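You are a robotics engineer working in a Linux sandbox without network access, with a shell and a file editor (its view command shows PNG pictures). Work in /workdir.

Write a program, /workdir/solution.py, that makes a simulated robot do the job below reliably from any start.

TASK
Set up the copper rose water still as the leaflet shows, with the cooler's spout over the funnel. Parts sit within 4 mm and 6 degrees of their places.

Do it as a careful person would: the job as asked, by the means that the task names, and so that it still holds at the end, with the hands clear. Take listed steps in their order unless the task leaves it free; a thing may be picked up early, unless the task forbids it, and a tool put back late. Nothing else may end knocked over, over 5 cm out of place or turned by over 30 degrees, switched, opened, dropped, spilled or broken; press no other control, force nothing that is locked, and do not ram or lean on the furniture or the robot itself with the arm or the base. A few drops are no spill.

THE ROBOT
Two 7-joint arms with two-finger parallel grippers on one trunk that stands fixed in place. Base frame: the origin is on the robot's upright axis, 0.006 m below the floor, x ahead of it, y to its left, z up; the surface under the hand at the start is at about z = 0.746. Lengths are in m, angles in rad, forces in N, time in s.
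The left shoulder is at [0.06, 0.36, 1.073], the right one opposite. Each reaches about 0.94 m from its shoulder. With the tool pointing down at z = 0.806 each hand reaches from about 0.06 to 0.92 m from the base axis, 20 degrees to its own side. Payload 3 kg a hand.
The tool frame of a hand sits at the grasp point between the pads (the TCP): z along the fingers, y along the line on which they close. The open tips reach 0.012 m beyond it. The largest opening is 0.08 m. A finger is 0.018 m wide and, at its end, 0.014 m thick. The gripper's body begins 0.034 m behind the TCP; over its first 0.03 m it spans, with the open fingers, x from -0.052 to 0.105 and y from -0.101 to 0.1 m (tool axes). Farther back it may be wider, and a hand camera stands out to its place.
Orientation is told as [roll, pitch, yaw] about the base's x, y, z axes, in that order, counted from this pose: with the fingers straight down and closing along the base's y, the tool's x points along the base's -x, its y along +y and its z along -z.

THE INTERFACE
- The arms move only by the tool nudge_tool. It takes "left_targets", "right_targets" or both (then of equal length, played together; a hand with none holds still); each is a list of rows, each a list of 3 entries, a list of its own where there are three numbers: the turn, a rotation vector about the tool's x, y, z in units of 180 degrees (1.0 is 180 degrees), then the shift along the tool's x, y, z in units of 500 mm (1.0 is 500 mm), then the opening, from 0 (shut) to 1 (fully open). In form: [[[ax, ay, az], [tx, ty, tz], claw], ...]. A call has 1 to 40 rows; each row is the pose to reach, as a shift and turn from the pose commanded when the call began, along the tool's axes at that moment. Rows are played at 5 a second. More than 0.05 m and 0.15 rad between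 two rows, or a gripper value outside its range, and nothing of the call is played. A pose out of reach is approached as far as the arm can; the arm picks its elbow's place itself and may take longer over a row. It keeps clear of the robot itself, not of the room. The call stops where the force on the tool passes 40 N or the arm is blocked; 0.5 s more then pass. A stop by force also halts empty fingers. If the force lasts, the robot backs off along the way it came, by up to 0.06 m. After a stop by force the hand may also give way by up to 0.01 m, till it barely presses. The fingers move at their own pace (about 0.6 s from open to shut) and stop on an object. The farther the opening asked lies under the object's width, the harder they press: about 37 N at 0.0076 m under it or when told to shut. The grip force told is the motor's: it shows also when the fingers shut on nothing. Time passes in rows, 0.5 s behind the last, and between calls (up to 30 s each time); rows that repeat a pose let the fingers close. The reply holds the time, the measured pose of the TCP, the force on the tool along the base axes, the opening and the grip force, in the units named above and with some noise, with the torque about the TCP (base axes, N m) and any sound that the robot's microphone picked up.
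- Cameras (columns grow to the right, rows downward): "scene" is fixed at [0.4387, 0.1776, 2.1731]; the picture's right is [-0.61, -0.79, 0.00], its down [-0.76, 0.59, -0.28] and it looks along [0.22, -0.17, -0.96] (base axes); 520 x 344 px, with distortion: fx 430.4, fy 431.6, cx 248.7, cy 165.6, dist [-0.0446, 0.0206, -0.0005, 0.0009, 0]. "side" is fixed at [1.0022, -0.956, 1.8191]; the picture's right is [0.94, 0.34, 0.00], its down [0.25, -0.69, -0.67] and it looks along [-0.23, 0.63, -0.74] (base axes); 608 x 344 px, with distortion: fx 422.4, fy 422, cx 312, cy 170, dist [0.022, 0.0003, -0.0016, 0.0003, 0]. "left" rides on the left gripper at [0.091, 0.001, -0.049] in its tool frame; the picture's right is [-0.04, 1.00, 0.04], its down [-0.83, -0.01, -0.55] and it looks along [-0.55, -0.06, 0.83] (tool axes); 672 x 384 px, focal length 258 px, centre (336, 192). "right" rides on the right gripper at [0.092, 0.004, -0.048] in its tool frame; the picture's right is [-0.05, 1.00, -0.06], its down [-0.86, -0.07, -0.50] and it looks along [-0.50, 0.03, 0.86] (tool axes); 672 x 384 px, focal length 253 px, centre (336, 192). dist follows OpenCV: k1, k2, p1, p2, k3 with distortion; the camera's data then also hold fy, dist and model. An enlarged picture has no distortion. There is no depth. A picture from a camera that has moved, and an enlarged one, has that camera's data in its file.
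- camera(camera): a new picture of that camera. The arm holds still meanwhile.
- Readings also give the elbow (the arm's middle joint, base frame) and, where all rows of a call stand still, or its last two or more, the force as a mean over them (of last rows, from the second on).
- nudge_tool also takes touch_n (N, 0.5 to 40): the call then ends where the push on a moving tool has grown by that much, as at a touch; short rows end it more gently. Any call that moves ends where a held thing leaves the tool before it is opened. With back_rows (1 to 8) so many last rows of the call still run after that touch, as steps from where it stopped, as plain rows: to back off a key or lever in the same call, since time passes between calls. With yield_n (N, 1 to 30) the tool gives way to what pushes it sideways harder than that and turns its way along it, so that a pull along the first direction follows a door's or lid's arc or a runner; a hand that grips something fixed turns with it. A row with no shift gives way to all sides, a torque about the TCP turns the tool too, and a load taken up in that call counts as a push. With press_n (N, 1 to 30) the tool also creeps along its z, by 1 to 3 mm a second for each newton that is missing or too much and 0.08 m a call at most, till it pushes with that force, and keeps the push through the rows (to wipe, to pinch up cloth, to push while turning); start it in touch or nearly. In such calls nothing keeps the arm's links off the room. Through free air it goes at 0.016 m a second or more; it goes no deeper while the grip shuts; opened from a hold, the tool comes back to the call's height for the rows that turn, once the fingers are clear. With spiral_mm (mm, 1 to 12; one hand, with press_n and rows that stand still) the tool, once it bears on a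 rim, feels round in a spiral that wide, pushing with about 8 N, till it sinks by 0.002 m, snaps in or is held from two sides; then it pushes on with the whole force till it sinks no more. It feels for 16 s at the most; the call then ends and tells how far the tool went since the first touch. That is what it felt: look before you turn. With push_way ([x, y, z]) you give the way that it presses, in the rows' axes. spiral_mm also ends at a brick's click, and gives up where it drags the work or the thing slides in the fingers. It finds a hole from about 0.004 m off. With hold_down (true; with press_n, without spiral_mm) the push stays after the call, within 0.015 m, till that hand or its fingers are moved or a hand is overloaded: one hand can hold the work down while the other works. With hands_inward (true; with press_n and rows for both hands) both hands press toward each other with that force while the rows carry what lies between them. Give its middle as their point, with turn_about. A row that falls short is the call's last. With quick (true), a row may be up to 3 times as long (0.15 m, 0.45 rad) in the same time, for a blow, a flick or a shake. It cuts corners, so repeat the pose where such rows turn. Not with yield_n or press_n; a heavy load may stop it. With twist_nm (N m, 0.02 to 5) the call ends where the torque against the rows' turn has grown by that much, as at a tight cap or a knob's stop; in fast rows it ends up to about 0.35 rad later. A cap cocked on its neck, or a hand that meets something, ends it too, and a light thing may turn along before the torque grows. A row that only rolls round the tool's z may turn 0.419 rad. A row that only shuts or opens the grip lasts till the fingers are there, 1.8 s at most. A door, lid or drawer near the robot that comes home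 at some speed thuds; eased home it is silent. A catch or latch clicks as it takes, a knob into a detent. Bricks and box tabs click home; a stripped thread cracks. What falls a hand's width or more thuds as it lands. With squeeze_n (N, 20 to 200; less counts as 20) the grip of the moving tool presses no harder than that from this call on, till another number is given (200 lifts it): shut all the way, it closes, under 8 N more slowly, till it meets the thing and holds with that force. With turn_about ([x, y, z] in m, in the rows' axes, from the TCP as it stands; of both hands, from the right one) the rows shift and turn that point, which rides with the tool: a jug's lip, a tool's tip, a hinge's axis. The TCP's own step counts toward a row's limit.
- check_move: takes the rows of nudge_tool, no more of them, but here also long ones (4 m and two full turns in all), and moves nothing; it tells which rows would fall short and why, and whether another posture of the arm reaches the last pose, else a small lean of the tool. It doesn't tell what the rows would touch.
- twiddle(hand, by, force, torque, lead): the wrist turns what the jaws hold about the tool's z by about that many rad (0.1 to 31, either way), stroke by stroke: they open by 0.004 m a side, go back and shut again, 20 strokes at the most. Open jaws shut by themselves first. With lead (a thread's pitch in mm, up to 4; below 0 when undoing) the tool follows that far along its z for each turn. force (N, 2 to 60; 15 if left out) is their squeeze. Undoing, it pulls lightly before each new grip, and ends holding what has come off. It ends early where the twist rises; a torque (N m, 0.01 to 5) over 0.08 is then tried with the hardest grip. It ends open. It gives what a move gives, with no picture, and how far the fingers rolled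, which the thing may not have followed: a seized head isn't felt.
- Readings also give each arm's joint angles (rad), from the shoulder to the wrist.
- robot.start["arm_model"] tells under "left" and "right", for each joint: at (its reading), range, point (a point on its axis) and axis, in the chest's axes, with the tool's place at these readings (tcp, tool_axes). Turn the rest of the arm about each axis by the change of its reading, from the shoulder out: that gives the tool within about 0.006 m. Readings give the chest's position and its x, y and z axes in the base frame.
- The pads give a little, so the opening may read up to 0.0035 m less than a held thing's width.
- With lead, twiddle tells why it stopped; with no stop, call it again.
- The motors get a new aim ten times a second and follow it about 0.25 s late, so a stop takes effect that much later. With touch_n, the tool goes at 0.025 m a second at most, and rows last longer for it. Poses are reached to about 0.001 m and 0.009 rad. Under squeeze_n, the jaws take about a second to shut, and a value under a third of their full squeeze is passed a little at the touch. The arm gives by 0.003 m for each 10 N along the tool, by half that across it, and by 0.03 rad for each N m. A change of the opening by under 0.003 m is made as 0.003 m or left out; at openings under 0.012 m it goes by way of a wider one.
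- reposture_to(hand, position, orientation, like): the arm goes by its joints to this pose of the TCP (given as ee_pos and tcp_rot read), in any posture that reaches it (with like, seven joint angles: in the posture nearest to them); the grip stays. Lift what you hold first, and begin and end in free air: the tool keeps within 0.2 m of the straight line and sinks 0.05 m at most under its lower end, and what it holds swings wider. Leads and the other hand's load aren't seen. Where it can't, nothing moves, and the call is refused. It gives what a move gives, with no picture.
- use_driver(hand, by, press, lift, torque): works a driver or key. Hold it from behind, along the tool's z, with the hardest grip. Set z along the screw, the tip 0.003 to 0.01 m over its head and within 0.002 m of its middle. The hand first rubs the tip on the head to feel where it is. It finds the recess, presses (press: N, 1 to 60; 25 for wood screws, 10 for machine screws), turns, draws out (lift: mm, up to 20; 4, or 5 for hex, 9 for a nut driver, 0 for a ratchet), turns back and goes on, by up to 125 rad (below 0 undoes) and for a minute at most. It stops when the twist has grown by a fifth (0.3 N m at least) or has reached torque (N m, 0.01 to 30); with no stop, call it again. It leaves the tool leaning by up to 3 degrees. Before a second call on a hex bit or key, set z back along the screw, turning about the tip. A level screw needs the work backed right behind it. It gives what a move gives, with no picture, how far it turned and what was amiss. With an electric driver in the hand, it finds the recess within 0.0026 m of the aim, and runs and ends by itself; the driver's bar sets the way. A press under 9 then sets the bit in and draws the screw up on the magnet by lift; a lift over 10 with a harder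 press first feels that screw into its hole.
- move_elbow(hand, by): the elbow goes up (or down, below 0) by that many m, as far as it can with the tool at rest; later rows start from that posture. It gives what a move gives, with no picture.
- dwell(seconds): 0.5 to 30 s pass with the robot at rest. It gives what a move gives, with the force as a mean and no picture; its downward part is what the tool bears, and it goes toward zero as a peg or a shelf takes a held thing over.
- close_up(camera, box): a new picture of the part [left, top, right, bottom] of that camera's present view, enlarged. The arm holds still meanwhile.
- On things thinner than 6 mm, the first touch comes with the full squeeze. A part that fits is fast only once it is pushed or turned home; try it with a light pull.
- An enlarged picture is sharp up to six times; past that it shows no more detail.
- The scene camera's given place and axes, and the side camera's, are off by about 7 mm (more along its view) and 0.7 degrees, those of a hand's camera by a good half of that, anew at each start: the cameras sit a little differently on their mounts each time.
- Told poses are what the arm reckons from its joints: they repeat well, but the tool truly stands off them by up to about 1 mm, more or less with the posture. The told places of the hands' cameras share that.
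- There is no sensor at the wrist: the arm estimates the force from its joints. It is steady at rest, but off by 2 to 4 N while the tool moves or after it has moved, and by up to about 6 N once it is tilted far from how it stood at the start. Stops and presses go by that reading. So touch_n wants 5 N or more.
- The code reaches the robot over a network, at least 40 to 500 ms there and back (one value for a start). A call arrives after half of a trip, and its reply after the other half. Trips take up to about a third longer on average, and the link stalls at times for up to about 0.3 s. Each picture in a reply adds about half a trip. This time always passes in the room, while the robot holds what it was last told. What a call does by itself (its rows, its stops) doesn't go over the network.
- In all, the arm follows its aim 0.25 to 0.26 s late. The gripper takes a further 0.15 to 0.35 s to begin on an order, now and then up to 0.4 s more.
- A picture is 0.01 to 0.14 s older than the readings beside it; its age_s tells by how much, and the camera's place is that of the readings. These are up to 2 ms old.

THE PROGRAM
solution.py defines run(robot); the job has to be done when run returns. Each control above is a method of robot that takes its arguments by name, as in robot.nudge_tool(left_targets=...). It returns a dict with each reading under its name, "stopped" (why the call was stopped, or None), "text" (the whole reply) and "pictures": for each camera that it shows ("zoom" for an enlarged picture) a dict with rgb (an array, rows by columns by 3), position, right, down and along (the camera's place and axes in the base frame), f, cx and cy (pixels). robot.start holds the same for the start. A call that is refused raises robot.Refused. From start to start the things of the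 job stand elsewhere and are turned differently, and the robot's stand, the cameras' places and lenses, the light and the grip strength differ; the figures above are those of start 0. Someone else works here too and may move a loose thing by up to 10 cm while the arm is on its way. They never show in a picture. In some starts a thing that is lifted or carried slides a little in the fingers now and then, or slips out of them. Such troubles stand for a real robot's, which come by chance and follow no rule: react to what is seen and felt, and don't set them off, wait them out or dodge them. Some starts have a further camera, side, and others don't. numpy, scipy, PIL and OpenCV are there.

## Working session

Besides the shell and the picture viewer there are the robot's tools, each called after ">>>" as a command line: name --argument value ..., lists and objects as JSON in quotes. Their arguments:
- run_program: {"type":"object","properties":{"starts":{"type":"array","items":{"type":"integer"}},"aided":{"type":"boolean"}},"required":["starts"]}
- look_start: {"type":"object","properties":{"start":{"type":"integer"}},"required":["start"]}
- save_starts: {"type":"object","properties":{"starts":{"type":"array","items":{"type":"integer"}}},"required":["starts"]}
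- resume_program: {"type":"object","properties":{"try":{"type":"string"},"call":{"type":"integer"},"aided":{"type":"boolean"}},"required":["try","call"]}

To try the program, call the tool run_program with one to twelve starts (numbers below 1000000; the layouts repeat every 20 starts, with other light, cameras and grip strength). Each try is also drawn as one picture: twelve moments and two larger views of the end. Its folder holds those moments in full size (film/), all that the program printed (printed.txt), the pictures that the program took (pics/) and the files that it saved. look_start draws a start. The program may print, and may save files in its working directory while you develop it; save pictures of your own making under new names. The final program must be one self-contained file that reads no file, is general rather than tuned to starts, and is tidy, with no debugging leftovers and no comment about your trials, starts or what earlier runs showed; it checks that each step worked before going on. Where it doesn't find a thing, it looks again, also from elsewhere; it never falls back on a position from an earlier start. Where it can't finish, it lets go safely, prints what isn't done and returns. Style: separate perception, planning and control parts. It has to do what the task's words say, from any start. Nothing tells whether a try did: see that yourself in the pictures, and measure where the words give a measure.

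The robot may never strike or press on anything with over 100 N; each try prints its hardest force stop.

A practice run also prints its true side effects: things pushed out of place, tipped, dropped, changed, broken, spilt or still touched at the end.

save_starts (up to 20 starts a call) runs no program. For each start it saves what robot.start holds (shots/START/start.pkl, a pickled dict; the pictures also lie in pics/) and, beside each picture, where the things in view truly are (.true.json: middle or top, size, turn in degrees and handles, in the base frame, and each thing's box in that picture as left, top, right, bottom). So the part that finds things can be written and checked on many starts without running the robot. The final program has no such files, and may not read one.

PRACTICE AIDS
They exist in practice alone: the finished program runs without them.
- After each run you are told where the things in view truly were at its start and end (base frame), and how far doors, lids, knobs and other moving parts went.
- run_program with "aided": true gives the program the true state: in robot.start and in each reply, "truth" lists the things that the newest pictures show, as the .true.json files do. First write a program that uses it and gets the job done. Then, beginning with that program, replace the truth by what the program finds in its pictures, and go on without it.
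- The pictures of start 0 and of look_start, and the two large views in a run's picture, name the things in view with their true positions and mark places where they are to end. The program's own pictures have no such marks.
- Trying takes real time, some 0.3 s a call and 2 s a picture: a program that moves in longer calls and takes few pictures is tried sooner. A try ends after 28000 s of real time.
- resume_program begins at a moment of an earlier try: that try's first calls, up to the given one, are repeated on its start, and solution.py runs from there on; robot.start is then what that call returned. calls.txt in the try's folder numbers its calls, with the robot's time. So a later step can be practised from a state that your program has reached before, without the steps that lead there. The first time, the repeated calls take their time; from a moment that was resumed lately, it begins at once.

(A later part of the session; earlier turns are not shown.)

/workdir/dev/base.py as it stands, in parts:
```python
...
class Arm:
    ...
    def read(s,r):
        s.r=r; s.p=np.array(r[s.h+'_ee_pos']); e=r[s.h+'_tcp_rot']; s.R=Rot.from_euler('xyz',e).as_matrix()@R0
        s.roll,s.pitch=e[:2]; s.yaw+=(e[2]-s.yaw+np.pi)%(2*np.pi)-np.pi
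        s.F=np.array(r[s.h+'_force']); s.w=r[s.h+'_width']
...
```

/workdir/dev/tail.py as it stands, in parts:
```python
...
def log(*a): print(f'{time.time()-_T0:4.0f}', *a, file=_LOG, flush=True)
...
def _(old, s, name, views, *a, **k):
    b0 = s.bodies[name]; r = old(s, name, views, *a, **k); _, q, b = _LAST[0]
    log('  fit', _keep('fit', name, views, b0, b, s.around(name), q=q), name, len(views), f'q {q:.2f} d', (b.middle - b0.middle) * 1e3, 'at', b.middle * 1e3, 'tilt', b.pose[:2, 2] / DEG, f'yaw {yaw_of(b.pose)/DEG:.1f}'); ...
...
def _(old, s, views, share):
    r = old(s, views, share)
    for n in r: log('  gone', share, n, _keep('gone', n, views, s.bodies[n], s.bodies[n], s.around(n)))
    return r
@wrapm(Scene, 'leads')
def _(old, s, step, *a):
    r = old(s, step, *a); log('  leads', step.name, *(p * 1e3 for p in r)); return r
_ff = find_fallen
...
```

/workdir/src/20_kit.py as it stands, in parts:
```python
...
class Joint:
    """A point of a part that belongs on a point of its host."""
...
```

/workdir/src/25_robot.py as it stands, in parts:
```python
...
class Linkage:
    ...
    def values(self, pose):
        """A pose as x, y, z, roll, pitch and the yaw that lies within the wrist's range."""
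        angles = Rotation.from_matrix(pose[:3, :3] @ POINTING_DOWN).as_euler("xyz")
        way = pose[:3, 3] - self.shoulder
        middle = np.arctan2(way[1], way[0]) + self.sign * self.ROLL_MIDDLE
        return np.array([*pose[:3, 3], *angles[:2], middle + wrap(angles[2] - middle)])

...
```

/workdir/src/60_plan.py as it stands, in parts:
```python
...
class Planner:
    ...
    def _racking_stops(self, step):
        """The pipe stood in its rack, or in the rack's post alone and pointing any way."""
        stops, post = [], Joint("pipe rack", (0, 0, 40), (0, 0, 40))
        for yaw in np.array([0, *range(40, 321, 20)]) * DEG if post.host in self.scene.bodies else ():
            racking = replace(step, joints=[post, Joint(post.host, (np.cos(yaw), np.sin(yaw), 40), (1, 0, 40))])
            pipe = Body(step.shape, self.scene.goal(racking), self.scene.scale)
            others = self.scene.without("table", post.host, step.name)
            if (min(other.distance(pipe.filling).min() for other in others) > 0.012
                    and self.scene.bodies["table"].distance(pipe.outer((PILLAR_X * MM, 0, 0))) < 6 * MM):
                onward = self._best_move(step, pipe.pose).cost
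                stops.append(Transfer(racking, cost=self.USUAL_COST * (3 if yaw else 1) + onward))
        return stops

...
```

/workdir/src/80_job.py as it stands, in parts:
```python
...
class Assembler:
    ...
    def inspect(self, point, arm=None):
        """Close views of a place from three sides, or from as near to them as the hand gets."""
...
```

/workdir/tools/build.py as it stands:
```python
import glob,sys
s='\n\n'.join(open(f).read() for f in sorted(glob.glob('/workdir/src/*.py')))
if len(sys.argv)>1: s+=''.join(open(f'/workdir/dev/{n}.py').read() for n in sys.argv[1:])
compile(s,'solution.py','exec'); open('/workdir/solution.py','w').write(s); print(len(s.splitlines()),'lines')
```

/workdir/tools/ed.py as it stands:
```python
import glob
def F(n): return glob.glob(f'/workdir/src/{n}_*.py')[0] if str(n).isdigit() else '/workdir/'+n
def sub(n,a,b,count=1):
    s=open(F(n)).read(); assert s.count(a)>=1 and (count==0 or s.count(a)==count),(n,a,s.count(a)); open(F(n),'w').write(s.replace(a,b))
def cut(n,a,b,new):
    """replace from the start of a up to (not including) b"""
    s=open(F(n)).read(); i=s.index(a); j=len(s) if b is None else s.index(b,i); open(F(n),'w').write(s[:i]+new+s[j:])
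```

>>> run_program --starts '[2000,5012,2019,5003,5005,5009,41,44]' --aided true

```text
start 2000: the program ran to its end; ended at 978 s after 438 calls; force stops 0; side effects: none; picture: runs/025_start2000/film.png
truly, at the start (base frame, m): spirit burner middle [0.76, 0.174, 0.765], turned -102.0 degrees; tripod leg middle [0.642, -0.464, 0.795], turned 47.0 degrees; tripod leg middle [0.637, -0.421, 0.795], turned 1.0 degrees; tripod leg middle [0.632, -0.378, 0.795], turned 81.0 degrees; tripod ring middle [0.849, 0.186, 0.751], turned -103.0 degrees; copper boiler middle [0.648, 0.309, 0.781], turned -113.0 degrees; sieve plate middle [0.615, 0.015, 0.781], turned -78.0 degrees; copper column middle [0.735, -0.446, 0.776], turned -85.0 degrees; petal sieve middle [0.722, -0.515, 0.772], turned -88.0 degrees; copper dome middle [0.861, 0.352, 0.777], turned -122.0 degrees; wooden pillar middle [0.883, -0.361, 0.812], turned 39.0 degrees; blue phial middle [0.63, -0.048, 0.776], turned -104.0 degrees; small funnel middle [0.881, -0.428, 0.774], turned -59.0 degrees; copper cooler middle [0.726, -0.342, 0.782], turned -85.0 degrees; cooling coil middle [0.745, 0.322, 0.787], turned -112.0 degrees; swan neck pipe middle [0.68, 0.136, 0.798], turned 83.0 degrees
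truly, at the end (base frame, m): spirit burner middle [0.804, -0.002, 0.787], turned 52.0 degrees; tripod leg middle [0.777, 0.04, 0.795], turned -75.0 degrees; tripod leg middle [0.782, -0.047, 0.795], turned -61.0 degrees; tripod leg middle [0.854, 0.001, 0.795], turned -151.0 degrees; tripod ring middle [0.812, -0.001, 0.834], turned -86.0 degrees; copper boiler middle [0.804, -0.002, 0.861], turned 51.0 degrees; sieve plate middle [0.805, -0.003, 0.865], turned 177.0 degrees; copper column middle [0.803, -0.003, 0.914], turned 69.0 degrees; petal sieve middle [0.804, -0.003, 0.931], turned 117.0 degrees; copper dome middle [0.803, -0.003, 0.963], turned 162.0 degrees; wooden pillar middle [0.987, -0.241, 0.766], turned 70.0 degrees; blue phial middle [0.818, -0.182, 0.797], turned -100.0 degrees; small funnel middle [0.881, -0.428, 0.774], turned -59.0 degrees; copper cooler middle [0.726, -0.342, 0.782], turned -85.0 degrees; cooling coil middle [0.745, 0.322, 0.787], turned -112.0 degrees; swan neck pipe middle [0.68, 0.136, 0.798], turned 83.0 degrees
Setback: dropped for a test.
CRASH TypeError("_() got an unexpected keyword argument 'thorough'")

start 5012: the program ran to its end; ended at 856 s after 315 calls; force stops 0; side effects: none; picture: runs/025_start5012/film.png
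truly, at the start (base frame, m): spirit burner middle [0.715, 0.211, 0.751], turned -101.0 degrees; tripod leg middle [0.637, 0.223, 0.781], turned -39.0 degrees; tripod leg middle [0.625, 0.181, 0.781], turned -20.0 degrees; tripod leg middle [0.613, 0.139, 0.781], turned 94.0 degrees; tripod ring middle [0.846, 0.22, 0.736], turned -68.0 degrees; copper boiler middle [0.887, 0.361, 0.766], turned -93.0 degrees; sieve plate middle [0.604, 0.344, 0.766], turned -80.0 degrees; copper column middle [0.583, -0.075, 0.761], turned -97.0 degrees; petal sieve middle [0.738, 0.39, 0.758], turned -114.0 degrees; copper dome middle [0.623, 0.021, 0.762], turned -94.0 degrees; wooden pillar middle [0.668, -0.36, 0.798], turned -46.0 degrees; blue phial middle [0.722, -0.418, 0.761], turned -63.0 degrees; small funnel middle [0.638, -0.299, 0.759], turned -33.0 degrees; copper cooler middle [0.724, -0.302, 0.768], turned -85.0 degrees; cooling coil middle [0.672, -0.481, 0.773], turned -85.0 degrees; swan neck pipe middle [0.827, -0.389, 0.784], turned 87.0 degrees
truly, at the end (base frame, m): spirit burner middle [0.805, 0.024, 0.772], turned 61.0 degrees; tripod leg middle [0.777, 0.067, 0.781], turned 51.0 degrees; tripod leg middle [0.78, -0.021, 0.781], turned 10.0 degrees; tripod leg middle [0.854, 0.025, 0.781], turned -18.0 degrees; tripod ring middle [0.812, 0.024, 0.82], turned -88.0 degrees; copper boiler middle [0.805, 0.023, 0.848], turned -90.0 degrees; sieve plate middle [0.806, 0.023, 0.852], turned 83.0 degrees; copper column middle [0.629, -0.055, 0.761], turned -103.0 degrees; petal sieve middle [0.738, 0.39, 0.758], turned -114.0 degrees; copper dome middle [0.623, 0.021, 0.762], turned -94.0 degrees; wooden pillar middle [0.668, -0.36, 0.798], turned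 -46.0 degrees; blue phial middle [0.722, -0.418, 0.761], turned -63.0 degrees; small funnel middle [0.638, -0.299, 0.759], turned -33.0 degrees; copper cooler middle [0.724, -0.302, 0.768], turned -85.0 degrees; cooling coil middle [0.672, -0.481, 0.773], turned -85.0 degrees; swan neck pipe middle [0.827, -0.389, 0.784], turned 87.0 degrees
Setback: the left hand was stopped on its way.
CRASH TypeError("_() got an unexpected keyword argument 'thorough'")

start 2019: the program ran to its end; ended at 927 s after 447 calls; force stops 0; side effects: none; picture: runs/025_start2019/film.png
truly, at the start (base frame, m): spirit burner middle [0.682, 0.221, 0.753], turned -90.0 degrees; tripod leg middle [0.606, 0.291, 0.783], turned 35.0 degrees; tripod leg middle [0.603, 0.249, 0.783], turned 24.0 degrees; tripod leg middle [0.601, 0.206, 0.783], turned 134.0 degrees; tripod ring middle [0.827, 0.239, 0.739], turned -114.0 degrees; copper boiler middle [0.822, 0.367, 0.768], turned -77.0 degrees; sieve plate middle [0.659, 0.11, 0.768], turned -95.0 degrees; copper column middle [0.693, 0.339, 0.764], turned -125.0 degrees; petal sieve middle [0.594, -0.07, 0.76], turned -75.0 degrees; copper dome middle [0.725, 0.431, 0.765], turned -97.0 degrees; wooden pillar middle [0.612, -0.423, 0.8], turned 129.0 degrees; blue phial middle [0.751, -0.428, 0.764], turned -102.0 degrees; small funnel middle [0.611, -0.357, 0.762], turned -72.0 degrees; copper cooler middle [0.621, -0.177, 0.77], turned -91.0 degrees; cooling coil middle [0.757, -0.256, 0.775], turned -108.0 degrees; swan neck pipe middle [0.881, -0.353, 0.785], turned 119.0 degrees
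truly, at the end (base frame, m): spirit burner middle [0.812, 0.023, 0.774], turned 165.0 degrees; tripod leg middle [0.86, 0.029, 0.783], turned 125.0 degrees; tripod leg middle [0.791, -0.022, 0.783], turned 14.0 degrees; tripod leg middle [0.782, 0.064, 0.783], turned 34.0 degrees; tripod ring middle [0.808, 0.016, 0.82], turned 156.0 degrees; copper boiler middle [0.81, 0.022, 0.848], turned -141.0 degrees; sieve plate middle [0.81, 0.021, 0.852], turned 81.0 degrees; copper column middle [0.81, 0.023, 0.9], turned 11.0 degrees; petal sieve middle [0.809, 0.023, 0.917], turned 51.0 degrees; copper dome middle [0.81, 0.023, 0.948], turned 68.0 degrees; wooden pillar middle [0.792, -0.464, 0.753], turned 4.0 degrees; blue phial middle [0.829, -0.154, 0.784], turned -127.0 degrees; small funnel middle [0.611, -0.356, 0.762], turned -72.0 degrees; copper cooler middle [0.621, -0.177, 0.77], turned -91.0 degrees; cooling coil middle [0.757, -0.256, 0.775], turned -108.0 degrees; swan neck pipe middle [0.881, -0.353, 0.785], turned 119.0 degrees
Setback: dropped for a test.
CRASH TypeError("_() got an unexpected keyword argument 'thorough'")

start 5003: the program ran to its end; ended at 1061 s after 529 calls; force stops 0; side effects: none; picture: runs/025_start5003/film.png
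truly, at the start (base frame, m): spirit burner middle [0.723, 0.107, 0.753], turned -82.0 degrees; tripod leg middle [0.611, 0.189, 0.782], turned 72.0 degrees; tripod leg middle [0.623, 0.149, 0.782], turned -57.0 degrees; tripod leg middle [0.635, 0.109, 0.782], turned 65.0 degrees; tripod ring middle [0.896, 0.161, 0.739], turned -96.0 degrees; copper boiler middle [0.927, 0.264, 0.768], turned -131.0 degrees; sieve plate middle [0.648, 0.051, 0.768], turned -65.0 degrees; copper column middle [0.64, -0.203, 0.763], turned -130.0 degrees; petal sieve middle [0.736, 0.206, 0.759], turned -91.0 degrees; copper dome middle [0.615, 0.334, 0.764], turned -96.0 degrees; wooden pillar middle [0.839, -0.288, 0.798], turned -16.0 degrees; blue phial middle [0.781, -0.535, 0.763], turned -124.0 degrees; small funnel middle [0.82, -0.35, 0.761], turned -179.0 degrees; copper cooler middle [0.712, -0.337, 0.769], turned -97.0 degrees; cooling coil middle [0.696, -0.45, 0.774], turned -126.0 degrees; swan neck pipe middle [0.601, -0.379, 0.785], turned -92.0 degrees
truly, at the end (base frame, m): spirit burner middle [0.823, 0.007, 0.773], turned 34.0 degrees; tripod leg middle [0.87, -0.005, 0.782], turned 145.0 degrees; tripod leg middle [0.81, 0.053, 0.782], turned 1.0 degrees; tripod leg middle [0.79, -0.028, 0.782], turned 127.0 degrees; tripod ring middle [0.831, 0.005, 0.819], turned -104.0 degrees; copper boiler middle [0.824, 0.009, 0.846], turned -104.0 degrees; sieve plate middle [0.825, 0.009, 0.849], turned 91.0 degrees; copper column middle [0.824, 0.009, 0.897], turned -134.0 degrees; petal sieve middle [0.823, 0.01, 0.913], turned 65.0 degrees; copper dome middle [0.824, 0.009, 0.944], turned 59.0 degrees; wooden pillar middle [0.796, -0.106, 0.796], turned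 17.0 degrees; blue phial middle [0.782, -0.162, 0.784], turned -138.0 degrees; small funnel middle [0.783, -0.162, 0.817], turned -167.0 degrees; copper cooler middle [0.792, -0.122, 0.878], turned -104.0 degrees; cooling coil middle [0.795, -0.106, 0.897], turned -159.0 degrees; swan neck pipe middle [0.738, -0.173, 0.752], turned -51.0 degrees
Setback: dropped for a test.
CRASH TypeError("_() got an unexpected keyword argument 'thorough'")

start 5005: the program ran to its end; ended at 377 s after 158 calls; force stops 0; side effects: none; picture: runs/025_start5005/film.png
truly, at the start (base frame, m): spirit burner middle [0.696, 0.177, 0.75], turned -80.0 degrees; tripod leg middle [0.623, 0.232, 0.779], turned 10.0 degrees; tripod leg middle [0.616, 0.19, 0.779], turned 150.0 degrees; tripod leg middle [0.608, 0.148, 0.779], turned -75.0 degrees; tripod ring middle [0.823, 0.184, 0.735], turned -103.0 degrees; copper boiler middle [0.847, 0.336, 0.765], turned -133.0 degrees; sieve plate middle [0.68, 0.081, 0.765], turned -69.0 degrees; copper column middle [0.611, 0.33, 0.76], turned -102.0 degrees; petal sieve middle [0.67, -0.054, 0.756], turned -83.0 degrees; copper dome middle [0.714, 0.288, 0.761], turned -103.0 degrees; wooden pillar middle [0.843, -0.31, 0.796], turned -38.0 degrees; blue phial middle [0.775, -0.502, 0.76], turned -52.0 degrees; small funnel middle [0.884, -0.362, 0.758], turned 123.0 degrees; copper cooler middle [0.723, -0.278, 0.766], turned -105.0 degrees; cooling coil middle [0.757, -0.39, 0.771], turned -120.0 degrees; swan neck pipe middle [0.62, -0.236, 0.782], turned -80.0 degrees
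truly, at the end (base frame, m): spirit burner middle [0.799, -0.001, 0.771], turned 59.0 degrees; tripod leg middle [0.623, 0.232, 0.779], turned 10.0 degrees; tripod leg middle [0.81, 0.17, 0.742], turned -59.0 degrees; tripod leg middle [0.849, -0.002, 0.779], turned 172.0 degrees; tripod ring middle [0.823, 0.184, 0.735], turned -103.0 degrees; copper boiler middle [0.847, 0.336, 0.765], turned -133.0 degrees; sieve plate middle [0.68, 0.081, 0.765], turned -69.0 degrees; copper column middle [0.611, 0.33, 0.76], turned -102.0 degrees; petal sieve middle [0.67, -0.054, 0.756], turned -83.0 degrees; copper dome middle [0.714, 0.288, 0.761], turned -103.0 degrees; wooden pillar middle [0.843, -0.31, 0.796], turned -38.0 degrees; blue phial middle [0.775, -0.502, 0.76], turned -52.0 degrees; small funnel middle [0.884, -0.362, 0.758], turned 123.0 degrees; copper cooler middle [0.723, -0.278, 0.766], turned -105.0 degrees; cooling coil middle [0.757, -0.39, 0.771], turned -120.0 degrees; swan neck pipe middle [0.62, -0.236, 0.782], turned -80.0 degrees
Setback: the left hand was stopped on its way.
CRASH TypeError("_() got an unexpected keyword argument 'thorough'")

start 5009: the program ran to its end; ended at 599 s after 256 calls; force stops 0; side effects: none; picture: runs/025_start5009/film.png
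truly, at the start (base frame, m): spirit burner middle [0.721, 0.112, 0.763], turned -60.0 degrees; tripod leg middle [0.813, -0.432, 0.793], turned -171.0 degrees; tripod leg middle [0.812, -0.475, 0.793], turned 113.0 degrees; tripod leg middle [0.81, -0.519, 0.793], turned 49.0 degrees; tripod ring middle [0.835, 0.099, 0.748], turned -94.0 degrees; copper boiler middle [0.904, 0.279, 0.778], turned -103.0 degrees; sieve plate middle [0.712, 0.316, 0.778], turned -99.0 degrees; copper column middle [0.752, 0.219, 0.774], turned -88.0 degrees; petal sieve middle [0.638, -0.146, 0.77], turned -67.0 degrees; copper dome middle [0.718, -0.553, 0.774], turned -98.0 degrees; wooden pillar middle [0.625, 0.187, 0.81], turned -10.0 degrees; blue phial middle [0.667, -0.462, 0.774], turned -115.0 degrees; small funnel middle [0.623, 0.119, 0.772], turned 102.0 degrees; copper cooler middle [0.68, -0.363, 0.78], turned -100.0 degrees; cooling coil middle [0.609, -0.034, 0.785], turned -115.0 degrees; swan neck pipe middle [0.586, -0.339, 0.796], turned -117.0 degrees
truly, at the end (base frame, m): spirit burner middle [0.803, -0.057, 0.784], turned 155.0 degrees; tripod leg middle [0.79, -0.009, 0.793], turned 147.0 degrees; tripod leg middle [0.851, -0.07, 0.793], turned -130.0 degrees; tripod leg middle [0.767, -0.093, 0.793], turned 78.0 degrees; tripod ring middle [0.8, -0.05, 0.832], turned 15.0 degrees; copper boiler middle [0.904, 0.279, 0.778], turned -103.0 degrees; sieve plate middle [0.712, 0.316, 0.778], turned -99.0 degrees; copper column middle [0.752, 0.219, 0.774], turned -88.0 degrees; petal sieve middle [0.638, -0.146, 0.77], turned -67.0 degrees; copper dome middle [0.718, -0.553, 0.774], turned -98.0 degrees; wooden pillar middle [0.625, 0.187, 0.81],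 turned -10.0 degrees; blue phial middle [0.667, -0.462, 0.774], turned -115.0 degrees; small funnel middle [0.623, 0.119, 0.772], turned 102.0 degrees; copper cooler middle [0.68, -0.363, 0.78], turned -100.0 degrees; cooling coil middle [0.609, -0.034, 0.785], turned -115.0 degrees; swan neck pipe middle [0.586, -0.339, 0.796], turned -117.0 degrees
Setback: the boiler slipped out of the fingers.
CRASH TypeError("_() got an unexpected keyword argument 'thorough'")

start 41: the program ran to its end; ended at 284 s after 104 calls; force stops 0; side effects: none; picture: runs/025_start41/film.png
truly, at the start (base frame, m): spirit burner middle [0.721, -0.474, 0.764], turned -131.0 degrees; tripod leg middle [0.622, -0.368, 0.795], turned -29.0 degrees; tripod leg middle [0.612, -0.412, 0.795], turned 137.0 degrees; tripod leg middle [0.601, -0.455, 0.795], turned 157.0 degrees; tripod ring middle [0.865, 0.096, 0.749], turned -99.0 degrees; copper boiler middle [0.896, 0.288, 0.78], turned -75.0 degrees; sieve plate middle [0.655, -0.036, 0.78], turned -88.0 degrees; copper column middle [0.643, 0.28, 0.775], turned -103.0 degrees; petal sieve middle [0.589, -0.191, 0.771], turned -96.0 degrees; copper dome middle [0.725, 0.118, 0.776], turned -97.0 degrees; wooden pillar middle [0.879, -0.419, 0.813], turned -118.0 degrees; blue phial middle [0.738, 0.227, 0.775], turned -125.0 degrees; small funnel middle [0.855, -0.485, 0.773], turned 42.0 degrees; copper cooler middle [0.694, -0.382, 0.781], turned -99.0 degrees; cooling coil middle [0.752, -0.558, 0.786], turned -89.0 degrees; swan neck pipe middle [0.626, 0.115, 0.798], turned -85.0 degrees
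truly, at the end (base frame, m): spirit burner middle [0.721, -0.474, 0.764], turned -131.0 degrees; tripod leg middle [0.622, -0.368, 0.795], turned -29.0 degrees; tripod leg middle [0.612, -0.412, 0.795], turned 137.0 degrees; tripod leg middle [0.601, -0.455, 0.795], turned 157.0 degrees; tripod ring middle [0.865, 0.096, 0.749], turned -99.0 degrees; copper boiler middle [0.896, 0.288, 0.78], turned -75.0 degrees; sieve plate middle [0.655, -0.036, 0.78], turned -88.0 degrees; copper column middle [0.643, 0.28, 0.775], turned -103.0 degrees; petal sieve middle [0.589, -0.191, 0.771], turned -96.0 degrees; copper dome middle [0.725, 0.118, 0.776], turned -97.0 degrees; wooden pillar middle [0.879, -0.419, 0.813], turned -118.0 degrees; blue phial middle [0.738, 0.227, 0.775], turned -125.0 degrees; small funnel middle [0.855, -0.485, 0.773], turned 42.0 degrees; copper cooler middle [0.771, -0.346, 0.781], turned -94.0 degrees; cooling coil middle [0.752, -0.558, 0.786], turned -89.0 degrees; swan neck pipe middle [0.626, 0.115, 0.798], turned -85.0 degrees
Setback: the cooler is not where it was.
CRASH TypeError("_() got an unexpected keyword argument 'thorough'")

start 44: the program ran to its end; ended at 869 s after 326 calls; force stops 0; side effects: none; picture: runs/025_start44/film.png
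truly, at the start (base frame, m): spirit burner middle [0.712, 0.118, 0.758], turned -83.0 degrees; tripod leg middle [0.6, -0.315, 0.789], turned -77.0 degrees; tripod leg middle [0.588, -0.357, 0.789], turned -143.0 degrees; tripod leg middle [0.575, -0.399, 0.789], turned 126.0 degrees; tripod ring middle [0.846, 0.1, 0.744], turned -115.0 degrees; copper boiler middle [0.725, -0.325, 0.774], turned -87.0 degrees; sieve plate middle [0.64, 0.304, 0.774], turned -114.0 degrees; copper column middle [0.691, -0.567, 0.769], turned -136.0 degrees; petal sieve middle [0.664, 0.01, 0.765], turned -92.0 degrees; copper dome middle [0.734, 0.274, 0.77], turned -90.0 degrees; wooden pillar middle [0.865, -0.392, 0.806], turned 128.0 degrees; blue phial middle [0.655, -0.056, 0.769], turned -69.0 degrees; small funnel middle [0.846, -0.457, 0.767], turned 63.0 degrees; copper cooler middle [0.869, 0.295, 0.775], turned -83.0 degrees; cooling coil middle [0.744, -0.445, 0.78], turned -71.0 degrees; swan neck pipe middle [0.634, 0.146, 0.792], turned -112.0 degrees
truly, at the end (base frame, m): spirit burner middle [0.836, -0.048, 0.78], turned 170.0 degrees; tripod leg middle [0.804, -0.089, 0.789], turned 163.0 degrees; tripod leg middle [0.885, -0.055, 0.789], turned -4.0 degrees; tripod leg middle [0.815, -0.002, 0.789], turned -64.0 degrees; tripod ring middle [0.844, -0.05, 0.828], turned -97.0 degrees; copper boiler middle [0.836, -0.049, 0.856], turned 96.0 degrees; sieve plate middle [0.836, -0.05, 0.86], turned 28.0 degrees; copper column middle [0.65, -0.523, 0.769], turned -133.0 degrees; petal sieve middle [0.664, 0.01, 0.765], turned -92.0 degrees; copper dome middle [0.734, 0.274, 0.77], turned -90.0 degrees; wooden pillar middle [0.865, -0.392, 0.806], turned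 128.0 degrees; blue phial middle [0.655, -0.056, 0.769], turned -69.0 degrees; small funnel middle [0.846, -0.457, 0.767], turned 63.0 degrees; copper cooler middle [0.869, 0.295, 0.775], turned -83.0 degrees; cooling coil middle [0.744, -0.445, 0.78], turned -71.0 degrees; swan neck pipe middle [0.634, 0.146, 0.792], turned -112.0 degrees
Setback: the column is not where it was.
CRASH TypeError("_() got an unexpected keyword argument 'thorough'")
```

```bash
cd /workdir && PYTHONPATH=tools python - <<'EOF'
from ed import *
sub('dev/tail.py','''def _(old, s, step, *a):
    r = old(s, step, *a); log('  leads\'''','''def _(old, s, step, *a, **k):
    r = old(s, step, *a, **k); log('  leads\'''')
EOF
cat > tools/lint.py <<'EOF'
"""undefined globals, unused defs, unknown attributes, call arity"""
import ast,sys,builtins,symtable,glob,re,inspect
src='\n\n'.join(open(f).read() for f in sorted(glob.glob('/workdir/src/*.py'))); tree=ast.parse(src); G={'__name__':'__main__'}; exec(src,G)
def walk(t):
    for s in t.get_symbols():
        if s.is_global() and s.is_referenced() and s.get_name() not in G and not hasattr(builtins,s.get_name()): print('undefined',t.get_name(),s.get_name())
        if t.get_type()=='function' and s.is_local() and not s.is_referenced() and s.get_name() not in('_','self','.0') and not any(s.get_name() in c.get_identifiers() for c in t.get_children()): print('unused',t.get_name(),s.get_name())
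    for c in t.get_children(): walk(c)
walk(symtable.symtable(src,'s','exec'))
for n in ast.walk(tree):
    names=[n.name] if isinstance(n,(ast.FunctionDef,ast.ClassDef)) else [a.asname or a.name for a in n.names] if isinstance(n,(ast.Import,ast.ImportFrom)) else [n.id] if isinstance(n,ast.Name) and n.id.isupper() else []
    for m in names:
        if len(re.findall(r'\b'+m+r'\b',src))<2 and not m.startswith('__'): print('never used',m)
defs={}
for v in list(G.values()):
    if inspect.isclass(v) and v.__module__=='__main__':
        for k,f in vars(v).items():
            if inspect.isfunction(f): defs.setdefault('.'+k,[]).append((f,1))
            if isinstance(f,staticmethod): defs.setdefault('.'+k,[]).append((f.__func__,0))
    elif inspect.isfunction(v) and v.__globals__ is G: defs[v.__name__]=[(v,0)]
for n in ast.walk(tree):
    if isinstance(n,ast.Call) and not any(isinstance(a,ast.Starred) for a in n.args):
        k='.'+n.func.attr if isinstance(n.func,ast.Attribute) else getattr(n.func,'id','')
        if k in defs and k not in('.update','.values'):
            ok=False
            for f,s in defs[k]:
                try: inspect.signature(f).bind(*[0]*(len(n.args)+s),**{w.arg:0 for w in n.keywords if w.arg}); ok=True
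                except TypeError: pass
            if not ok: print('arity',k,src.splitlines()[n.lineno-1].strip())
print('long lines',[len(l) for l in src.splitlines() if len(l)>110], 'total',len(src.splitlines()))
EOF
python tools/lint.py; python tools/build.py tail; rm -rf runs/025_*/v; df -h /workdir | tail -1
```

```text
undefined top a
undefined top p
undefined top place
undefined top name
unused edges outward
unused edges step
unused distance points
unused spare_holds width
unused spare_holds x
unused fingers tool
unused fingers width
unused _find_edges across
unused _find_edges beside
unused fit_edges model
unused fit_edges others
unused fallen_copies leans
unused find_spin views
unused find_spin others
unused find_fallen possible
unused find_in_hand axis
unused find_in_hand twists
unused find_in_hand turn
unused find_swivel body
unused find_swivel pivot
unused find_table height
unused find_leaflet table
unused find_leaflet lean
unused find_leaflet pose
unused _likely_places relief
unused without names
unused near point
unused could_rest slotted
unused _look_in_slots shape
unused moved motion
unused _grip_costs margins
unused _longest_reaches seats
unused genexpr scene
unused free_spots points
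unused free_spots tools
unused lift points
unused free_pose pose
unused lookouts sign
unused lookouts aside
unused __init__ robot
long lines [112] total 2190
2294 lines
/dev/vda        252G   11G   71G  13% /
```

```bash
cd /workdir && PYTHONPATH=tools python - <<'EOF'
from ed import *
cut('tools/lint.py','def walk(t):','for n in ast.walk(tree):\n    names','''for top in tree.body:
    for f in (top.body if isinstance(top,ast.ClassDef) else [top]):
        if isinstance(f,ast.FunctionDef):
            N=list(ast.walk(f)); st={n.id for n in N if isinstance(n,ast.Name) and not isinstance(n.ctx,ast.Load)}|{n.arg for n in N if isinstance(n,ast.arg)}|{n.name for n in N[1:] if isinstance(n,(ast.FunctionDef,ast.ExceptHandler)) and n.name}
            ld={n.id for n in N if isinstance(n,ast.Name) and isinstance(n.ctx,ast.Load)}
            for m in ld-st-set(G)-set(dir(builtins)): print('undefined',f.name,m)
            for m in st-ld-{'_','self'}: print('unused',f.name,m)
''')
sub(60,'''            racking = replace(step, joints=[post, Joint(post.host, (np.cos(yaw), np.sin(yaw), 40), (1, 0, 40))])
''','''            pointer = Joint(post.host, (np.cos(yaw), np.sin(yaw), 40), (1, 0, 40))
            racking = replace(step, joints=[post, pointer])
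''')
EOF
python tools/lint.py; python tools/build.py tail
```

```text
long lines [] total 2191
2295 lines
```

>>> run_program --starts '[5000,5012,2019,5003,5005,5009]' --aided true

```text
start 5000: the program ran to its end; ended at 1689 s after 676 calls; force stops 0; side effects: none; picture: runs/026_start5000/film.png
truly, at the start (base frame, m): spirit burner middle [0.76, 0.174, 0.765], turned -102.0 degrees; tripod leg middle [0.642, -0.464, 0.795], turned 47.0 degrees; tripod leg middle [0.637, -0.421, 0.795], turned 1.0 degrees; tripod leg middle [0.632, -0.378, 0.795], turned 81.0 degrees; tripod ring middle [0.849, 0.186, 0.751], turned -103.0 degrees; copper boiler middle [0.648, 0.309, 0.781], turned -113.0 degrees; sieve plate middle [0.615, 0.015, 0.781], turned -78.0 degrees; copper column middle [0.735, -0.446, 0.776], turned -85.0 degrees; petal sieve middle [0.722, -0.515, 0.772], turned -88.0 degrees; copper dome middle [0.861, 0.352, 0.777], turned -122.0 degrees; wooden pillar middle [0.883, -0.361, 0.812], turned 39.0 degrees; blue phial middle [0.63, -0.048, 0.776], turned -104.0 degrees; small funnel middle [0.881, -0.428, 0.774], turned -59.0 degrees; copper cooler middle [0.726, -0.342, 0.782], turned -85.0 degrees; cooling coil middle [0.745, 0.322, 0.787], turned -112.0 degrees; swan neck pipe middle [0.68, 0.136, 0.798], turned 83.0 degrees
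truly, at the end (base frame, m): spirit burner middle [0.804, -0.002, 0.787], turned 52.0 degrees; tripod leg middle [0.775, 0.039, 0.795], turned -75.0 degrees; tripod leg middle [0.782, -0.047, 0.795], turned -61.0 degrees; tripod leg middle [0.854, 0.002, 0.795], turned -151.0 degrees; tripod ring middle [0.812, -0.002, 0.834], turned -86.0 degrees; copper boiler middle [0.805, -0.002, 0.861], turned 41.0 degrees; sieve plate middle [0.804, -0.003, 0.865], turned 125.0 degrees; copper column middle [0.804, -0.002, 0.914], turned 69.0 degrees; petal sieve middle [0.804, -0.002, 0.931], turned 117.0 degrees; copper dome middle [0.804, -0.002, 0.963], turned 163.0 degrees; wooden pillar middle [0.813, -0.121, 0.811], turned 85.0 degrees; blue phial middle [0.818, -0.182, 0.797], turned -100.0 degrees; small funnel middle [0.818, -0.183, 0.832], turned 87.0 degrees; copper cooler middle [0.815, -0.138, 0.894], turned -86.0 degrees; cooling coil middle [0.812, -0.122, 0.915], turned 13.0 degrees; swan neck pipe middle [0.808, -0.063, 0.99], turned -86.0 degrees
Setback: dropped for a test.
The still is set up.

start 5012: the program ran to its end; ended at 2130 s after 717 calls; force stops 0; side effects: none; picture: runs/026_start5012/film.png
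truly, at the start (base frame, m): spirit burner middle [0.715, 0.211, 0.751], turned -101.0 degrees; tripod leg middle [0.637, 0.223, 0.781], turned -39.0 degrees; tripod leg middle [0.625, 0.181, 0.781], turned -20.0 degrees; tripod leg middle [0.613, 0.139, 0.781], turned 94.0 degrees; tripod ring middle [0.846, 0.22, 0.736], turned -68.0 degrees; copper boiler middle [0.887, 0.361, 0.766], turned -93.0 degrees; sieve plate middle [0.604, 0.344, 0.766], turned -80.0 degrees; copper column middle [0.583, -0.075, 0.761], turned -97.0 degrees; petal sieve middle [0.738, 0.39, 0.758], turned -114.0 degrees; copper dome middle [0.623, 0.021, 0.762], turned -94.0 degrees; wooden pillar middle [0.668, -0.36, 0.798], turned -46.0 degrees; blue phial middle [0.722, -0.418, 0.761], turned -63.0 degrees; small funnel middle [0.638, -0.299, 0.759], turned -33.0 degrees; copper cooler middle [0.724, -0.302, 0.768], turned -85.0 degrees; cooling coil middle [0.672, -0.481, 0.773], turned -85.0 degrees; swan neck pipe middle [0.827, -0.389, 0.784], turned 87.0 degrees
truly, at the end (base frame, m): spirit burner middle [0.805, 0.023, 0.772], turned -155.0 degrees; tripod leg middle [0.777, 0.066, 0.781], turned 50.0 degrees; tripod leg middle [0.78, -0.022, 0.781], turned 8.0 degrees; tripod leg middle [0.855, 0.026, 0.781], turned -18.0 degrees; tripod ring middle [0.812, 0.024, 0.82], turned -87.0 degrees; copper boiler middle [0.805, 0.023, 0.848], turned -91.0 degrees; sieve plate middle [0.806, 0.022, 0.852], turned 82.0 degrees; copper column middle [0.805, 0.023, 0.902], turned -144.0 degrees; petal sieve middle [0.805, 0.022, 0.919], turned -95.0 degrees; copper dome middle [0.805, 0.023, 0.952], turned 69.0 degrees; wooden pillar middle [0.668, -0.36, 0.798], turned -46.0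 degrees; blue phial middle [0.769, -0.39, 0.748], turned -28.0 degrees; small funnel middle [0.638, -0.299, 0.759], turned -33.0 degrees; copper cooler middle [0.724, -0.302, 0.768], turned -85.0 degrees; cooling coil middle [0.672, -0.481, 0.773], turned -85.0 degrees; swan neck pipe middle [0.827, -0.389, 0.784], turned 87.0 degrees
Setback: the left hand was stopped on its way.
Setback: the left hand was stopped on its way.
Setback: the phial slipped out of the fingers.
Setback: no hand can bring the phial to its place.
Setback: no hand can bring the phial to its place.
Setback: no hand can bring the phial to its place.
Setback: no hand can bring the phial to its place.
Setback: no hand can bring the phial to its place.
Not done: phial, pillar, funnel, cooler, coil, pipe, thermometer.

start 2019: the program ran to its end; ended at 1610 s after 737 calls; force stops 0; side effects: none; picture: runs/026_start2019/film.png
truly, at the start (base frame, m): spirit burner middle [0.682, 0.221, 0.753], turned -90.0 degrees; tripod leg middle [0.606, 0.291, 0.783], turned 35.0 degrees; tripod leg middle [0.603, 0.249, 0.783], turned 24.0 degrees; tripod leg middle [0.601, 0.206, 0.783], turned 134.0 degrees; tripod ring middle [0.827, 0.239, 0.739], turned -114.0 degrees; copper boiler middle [0.822, 0.367, 0.768], turned -77.0 degrees; sieve plate middle [0.659, 0.11, 0.768], turned -95.0 degrees; copper column middle [0.693, 0.339, 0.764], turned -125.0 degrees; petal sieve middle [0.594, -0.07, 0.76], turned -75.0 degrees; copper dome middle [0.725, 0.431, 0.765], turned -97.0 degrees; wooden pillar middle [0.612, -0.423, 0.8], turned 129.0 degrees; blue phial middle [0.751, -0.428, 0.764], turned -102.0 degrees; small funnel middle [0.611, -0.357, 0.762], turned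 -72.0 degrees; copper cooler middle [0.621, -0.177, 0.77], turned -91.0 degrees; cooling coil middle [0.757, -0.256, 0.775], turned -108.0 degrees; swan neck pipe middle [0.881, -0.353, 0.785], turned 119.0 degrees
truly, at the end (base frame, m): spirit burner middle [0.81, 0.022, 0.774], turned 165.0 degrees; tripod leg middle [0.859, 0.027, 0.783], turned 125.0 degrees; tripod leg middle [0.79, -0.022, 0.783], turned 24.0 degrees; tripod leg middle [0.782, 0.063, 0.783], turned 33.0 degrees; tripod ring middle [0.808, 0.016, 0.82], turned 156.0 degrees; copper boiler middle [0.812, 0.022, 0.848], turned -138.0 degrees; sieve plate middle [0.811, 0.023, 0.852], turned 70.0 degrees; copper column middle [0.811, 0.022, 0.9], turned 11.0 degrees; petal sieve middle [0.811, 0.021, 0.917], turned 40.0 degrees; copper dome middle [0.812, 0.022, 0.948], turned 68.0 degrees; wooden pillar middle [0.822, -0.095, 0.798], turned 97.0 degrees; blue phial middle [0.829, -0.154, 0.784], turned -127.0 degrees; small funnel middle [0.829, -0.153, 0.819], turned -127.0 degrees; copper cooler middle [0.825, -0.112, 0.88], turned -85.0 degrees; cooling coil middle [0.823, -0.095, 0.9], turned -131.0 degrees; swan neck pipe middle [0.818, -0.037, 0.975], turned -85.0 degrees
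Setback: dropped for a test.
Setback: dropped for a test.
The still is set up.

start 5003: the program ran to its end; ended at 1506 s after 708 calls; force stops 0; side effects: none; picture: runs/026_start5003/film.png
truly, at the start (base frame, m): spirit burner middle [0.723, 0.107, 0.753], turned -82.0 degrees; tripod leg middle [0.611, 0.189, 0.782], turned 72.0 degrees; tripod leg middle [0.623, 0.149, 0.782], turned -57.0 degrees; tripod leg middle [0.635, 0.109, 0.782], turned 65.0 degrees; tripod ring middle [0.896, 0.161, 0.739], turned -96.0 degrees; copper boiler middle [0.927, 0.264, 0.768], turned -131.0 degrees; sieve plate middle [0.648, 0.051, 0.768], turned -65.0 degrees; copper column middle [0.64, -0.203, 0.763], turned -130.0 degrees; petal sieve middle [0.736, 0.206, 0.759], turned -91.0 degrees; copper dome middle [0.615, 0.334, 0.764], turned -96.0 degrees; wooden pillar middle [0.839, -0.288, 0.798], turned -16.0 degrees; blue phial middle [0.781, -0.535, 0.763], turned -124.0 degrees; small funnel middle [0.82, -0.35, 0.761], turned -179.0 degrees; copper cooler middle [0.712, -0.337, 0.769], turned -97.0 degrees; cooling coil middle [0.696, -0.45, 0.774], turned -126.0 degrees; swan neck pipe middle [0.601, -0.379, 0.785], turned -92.0 degrees
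truly, at the end (base frame, m): spirit burner middle [0.824, 0.006, 0.773], turned 34.0 degrees; tripod leg middle [0.87, -0.004, 0.782], turned 141.0 degrees; tripod leg middle [0.79, -0.028, 0.782], turned -29.0 degrees; tripod leg middle [0.81, 0.053, 0.782], turned -67.0 degrees; tripod ring middle [0.831, 0.005, 0.819], turned -104.0 degrees; copper boiler middle [0.823, 0.006, 0.846], turned -103.0 degrees; sieve plate middle [0.823, 0.005, 0.849], turned 91.0 degrees; copper column middle [0.823, 0.006, 0.897], turned 85.0 degrees; petal sieve middle [0.824, 0.006, 0.913], turned 65.0 degrees; copper dome middle [0.824, 0.006, 0.944], turned 60.0 degrees; wooden pillar middle [0.796, -0.106, 0.796], turned 18.0 degrees; blue phial middle [0.782, -0.162, 0.784], turned -127.0 degrees; small funnel middle [0.782, -0.162, 0.817], turned -166.0 degrees; copper cooler middle [0.792, -0.122, 0.878], turned -104.0 degrees; cooling coil middle [0.796, -0.106, 0.897], turned -160.0 degrees; swan neck pipe middle [0.81, -0.051, 0.97], turned -104.0 degrees
Setback: dropped for a test.
The still is set up.

start 5005: the program ran to its end; ended at 1993 s after 847 calls; force stops 0; side effects: none; picture: runs/026_start5005/film.png
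truly, at the start (base frame, m): spirit burner middle [0.696, 0.177, 0.75], turned -80.0 degrees; tripod leg middle [0.623, 0.232, 0.779], turned 10.0 degrees; tripod leg middle [0.616, 0.19, 0.779], turned 150.0 degrees; tripod leg middle [0.608, 0.148, 0.779], turned -75.0 degrees; tripod ring middle [0.823, 0.184, 0.735], turned -103.0 degrees; copper boiler middle [0.847, 0.336, 0.765], turned -133.0 degrees; sieve plate middle [0.68, 0.081, 0.765], turned -69.0 degrees; copper column middle [0.611, 0.33, 0.76], turned -102.0 degrees; petal sieve middle [0.67, -0.054, 0.756], turned -83.0 degrees; copper dome middle [0.714, 0.288, 0.761], turned -103.0 degrees; wooden pillar middle [0.843, -0.31, 0.796], turned -38.0 degrees; blue phial middle [0.775, -0.502, 0.76], turned -52.0 degrees; small funnel middle [0.884, -0.362, 0.758], turned 123.0 degrees; copper cooler middle [0.723, -0.278, 0.766], turned -105.0 degrees; cooling coil middle [0.757, -0.39, 0.771], turned -120.0 degrees; swan neck pipe middle [0.62, -0.236, 0.782], turned -80.0 degrees
truly, at the end (base frame, m): spirit burner middle [0.799, -0.002, 0.771], turned 59.0 degrees; tripod leg middle [0.774, -0.044, 0.779], turned -2.0 degrees; tripod leg middle [0.775, 0.042, 0.779], turned 27.0 degrees; tripod leg middle [0.848, -0.002, 0.779], turned 172.0 degrees; tripod ring middle [0.795, -0.008, 0.817], turned 149.0 degrees; copper boiler middle [0.799, -0.002, 0.844], turned -151.0 degrees; sieve plate middle [0.796, -0.001, 0.848], turned 99.0 degrees; copper column middle [0.8, -0.001, 0.897], turned 58.0 degrees; petal sieve middle [0.8, 0.0, 0.914], turned 116.0 degrees; copper dome middle [0.8, -0.001, 0.945], turned 56.0 degrees; wooden pillar middle [0.797, -0.12, 0.794], turned 13.0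 degrees; blue phial middle [0.797, -0.18, 0.781], turned -32.0 degrees; small funnel middle [0.797, -0.181, 0.815], turned -116.0 degrees; copper cooler middle [0.797, -0.137, 0.877], turned -91.0 degrees; cooling coil middle [0.797, -0.119, 0.897], turned -91.0 degrees; swan neck pipe middle [0.799, -0.061, 0.971], turned -91.0 degrees
Setback: dropped for a test.
Setback: the right hand was stopped on its way.
The still is set up.

start 5009: the program ran to its end; ended at 3071 s after 1113 calls; force stops 0; side effects: sl neck on the floor; picture: runs/026_start5009/film.png
truly, at the start (base frame, m): spirit burner middle [0.721, 0.112, 0.763], turned -60.0 degrees; tripod leg middle [0.813, -0.432, 0.793], turned -171.0 degrees; tripod leg middle [0.812, -0.475, 0.793], turned 113.0 degrees; tripod leg middle [0.81, -0.519, 0.793], turned 49.0 degrees; tripod ring middle [0.835, 0.099, 0.748], turned -94.0 degrees; copper boiler middle [0.904, 0.279, 0.778], turned -103.0 degrees; sieve plate middle [0.712, 0.316, 0.778], turned -99.0 degrees; copper column middle [0.752, 0.219, 0.774], turned -88.0 degrees; petal sieve middle [0.638, -0.146, 0.77], turned -67.0 degrees; copper dome middle [0.718, -0.553, 0.774], turned -98.0 degrees; wooden pillar middle [0.625, 0.187, 0.81], turned -10.0 degrees; blue phial middle [0.667, -0.462, 0.774], turned -115.0 degrees; small funnel middle [0.623, 0.119, 0.772], turned 102.0 degrees; copper cooler middle [0.68, -0.363, 0.78], turned -100.0 degrees; cooling coil middle [0.609, -0.034, 0.785], turned -115.0 degrees; swan neck pipe middle [0.586, -0.339, 0.796], turned -117.0 degrees
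truly, at the end (base frame, m): spirit burner middle [0.804, -0.057, 0.784], turned 155.0 degrees; tripod leg middle [0.852, -0.07, 0.793], turned -54.0 degrees; tripod leg middle [0.79, -0.009, 0.793], turned -169.0 degrees; tripod leg middle [0.768, -0.093, 0.793], turned 81.0 degrees; tripod ring middle [0.811, -0.059, 0.832], turned -105.0 degrees; copper boiler middle [0.803, -0.057, 0.86], turned -138.0 degrees; sieve plate middle [0.804, -0.058, 0.864], turned 56.0 degrees; copper column middle [0.803, -0.058, 0.913], turned 27.0 degrees; petal sieve middle [0.803, -0.057, 0.93], turned 147.0 degrees; copper dome middle [0.802, -0.058, 0.962], turned 93.0 degrees; wooden pillar middle [0.772, -0.174, 0.808], turned 28.0 degrees; blue phial middle [0.758, -0.233, 0.795], turned -159.0 degrees; small funnel middle [0.758, -0.234, 0.83], turned 109.0 degrees; copper cooler middle [0.768, -0.192, 0.893], turned -104.0 degrees; cooling coil middle [0.772, -0.176, 0.913], turned -79.0 degrees; swan neck pipe middle [0.589, -0.589, 0.01], turned -139.0 degrees
Setback: the third leg does not go into its seat.
Setback: the phial does not go into its seat.
Setback: dropped for a test.
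Setback: the pipe was not found.
Setback: the pipe was not found.
Setback: the pipe was not found.
Setback: the pipe was not found.
Setback: the pipe was not found.
Not done: pipe, thermometer.
```

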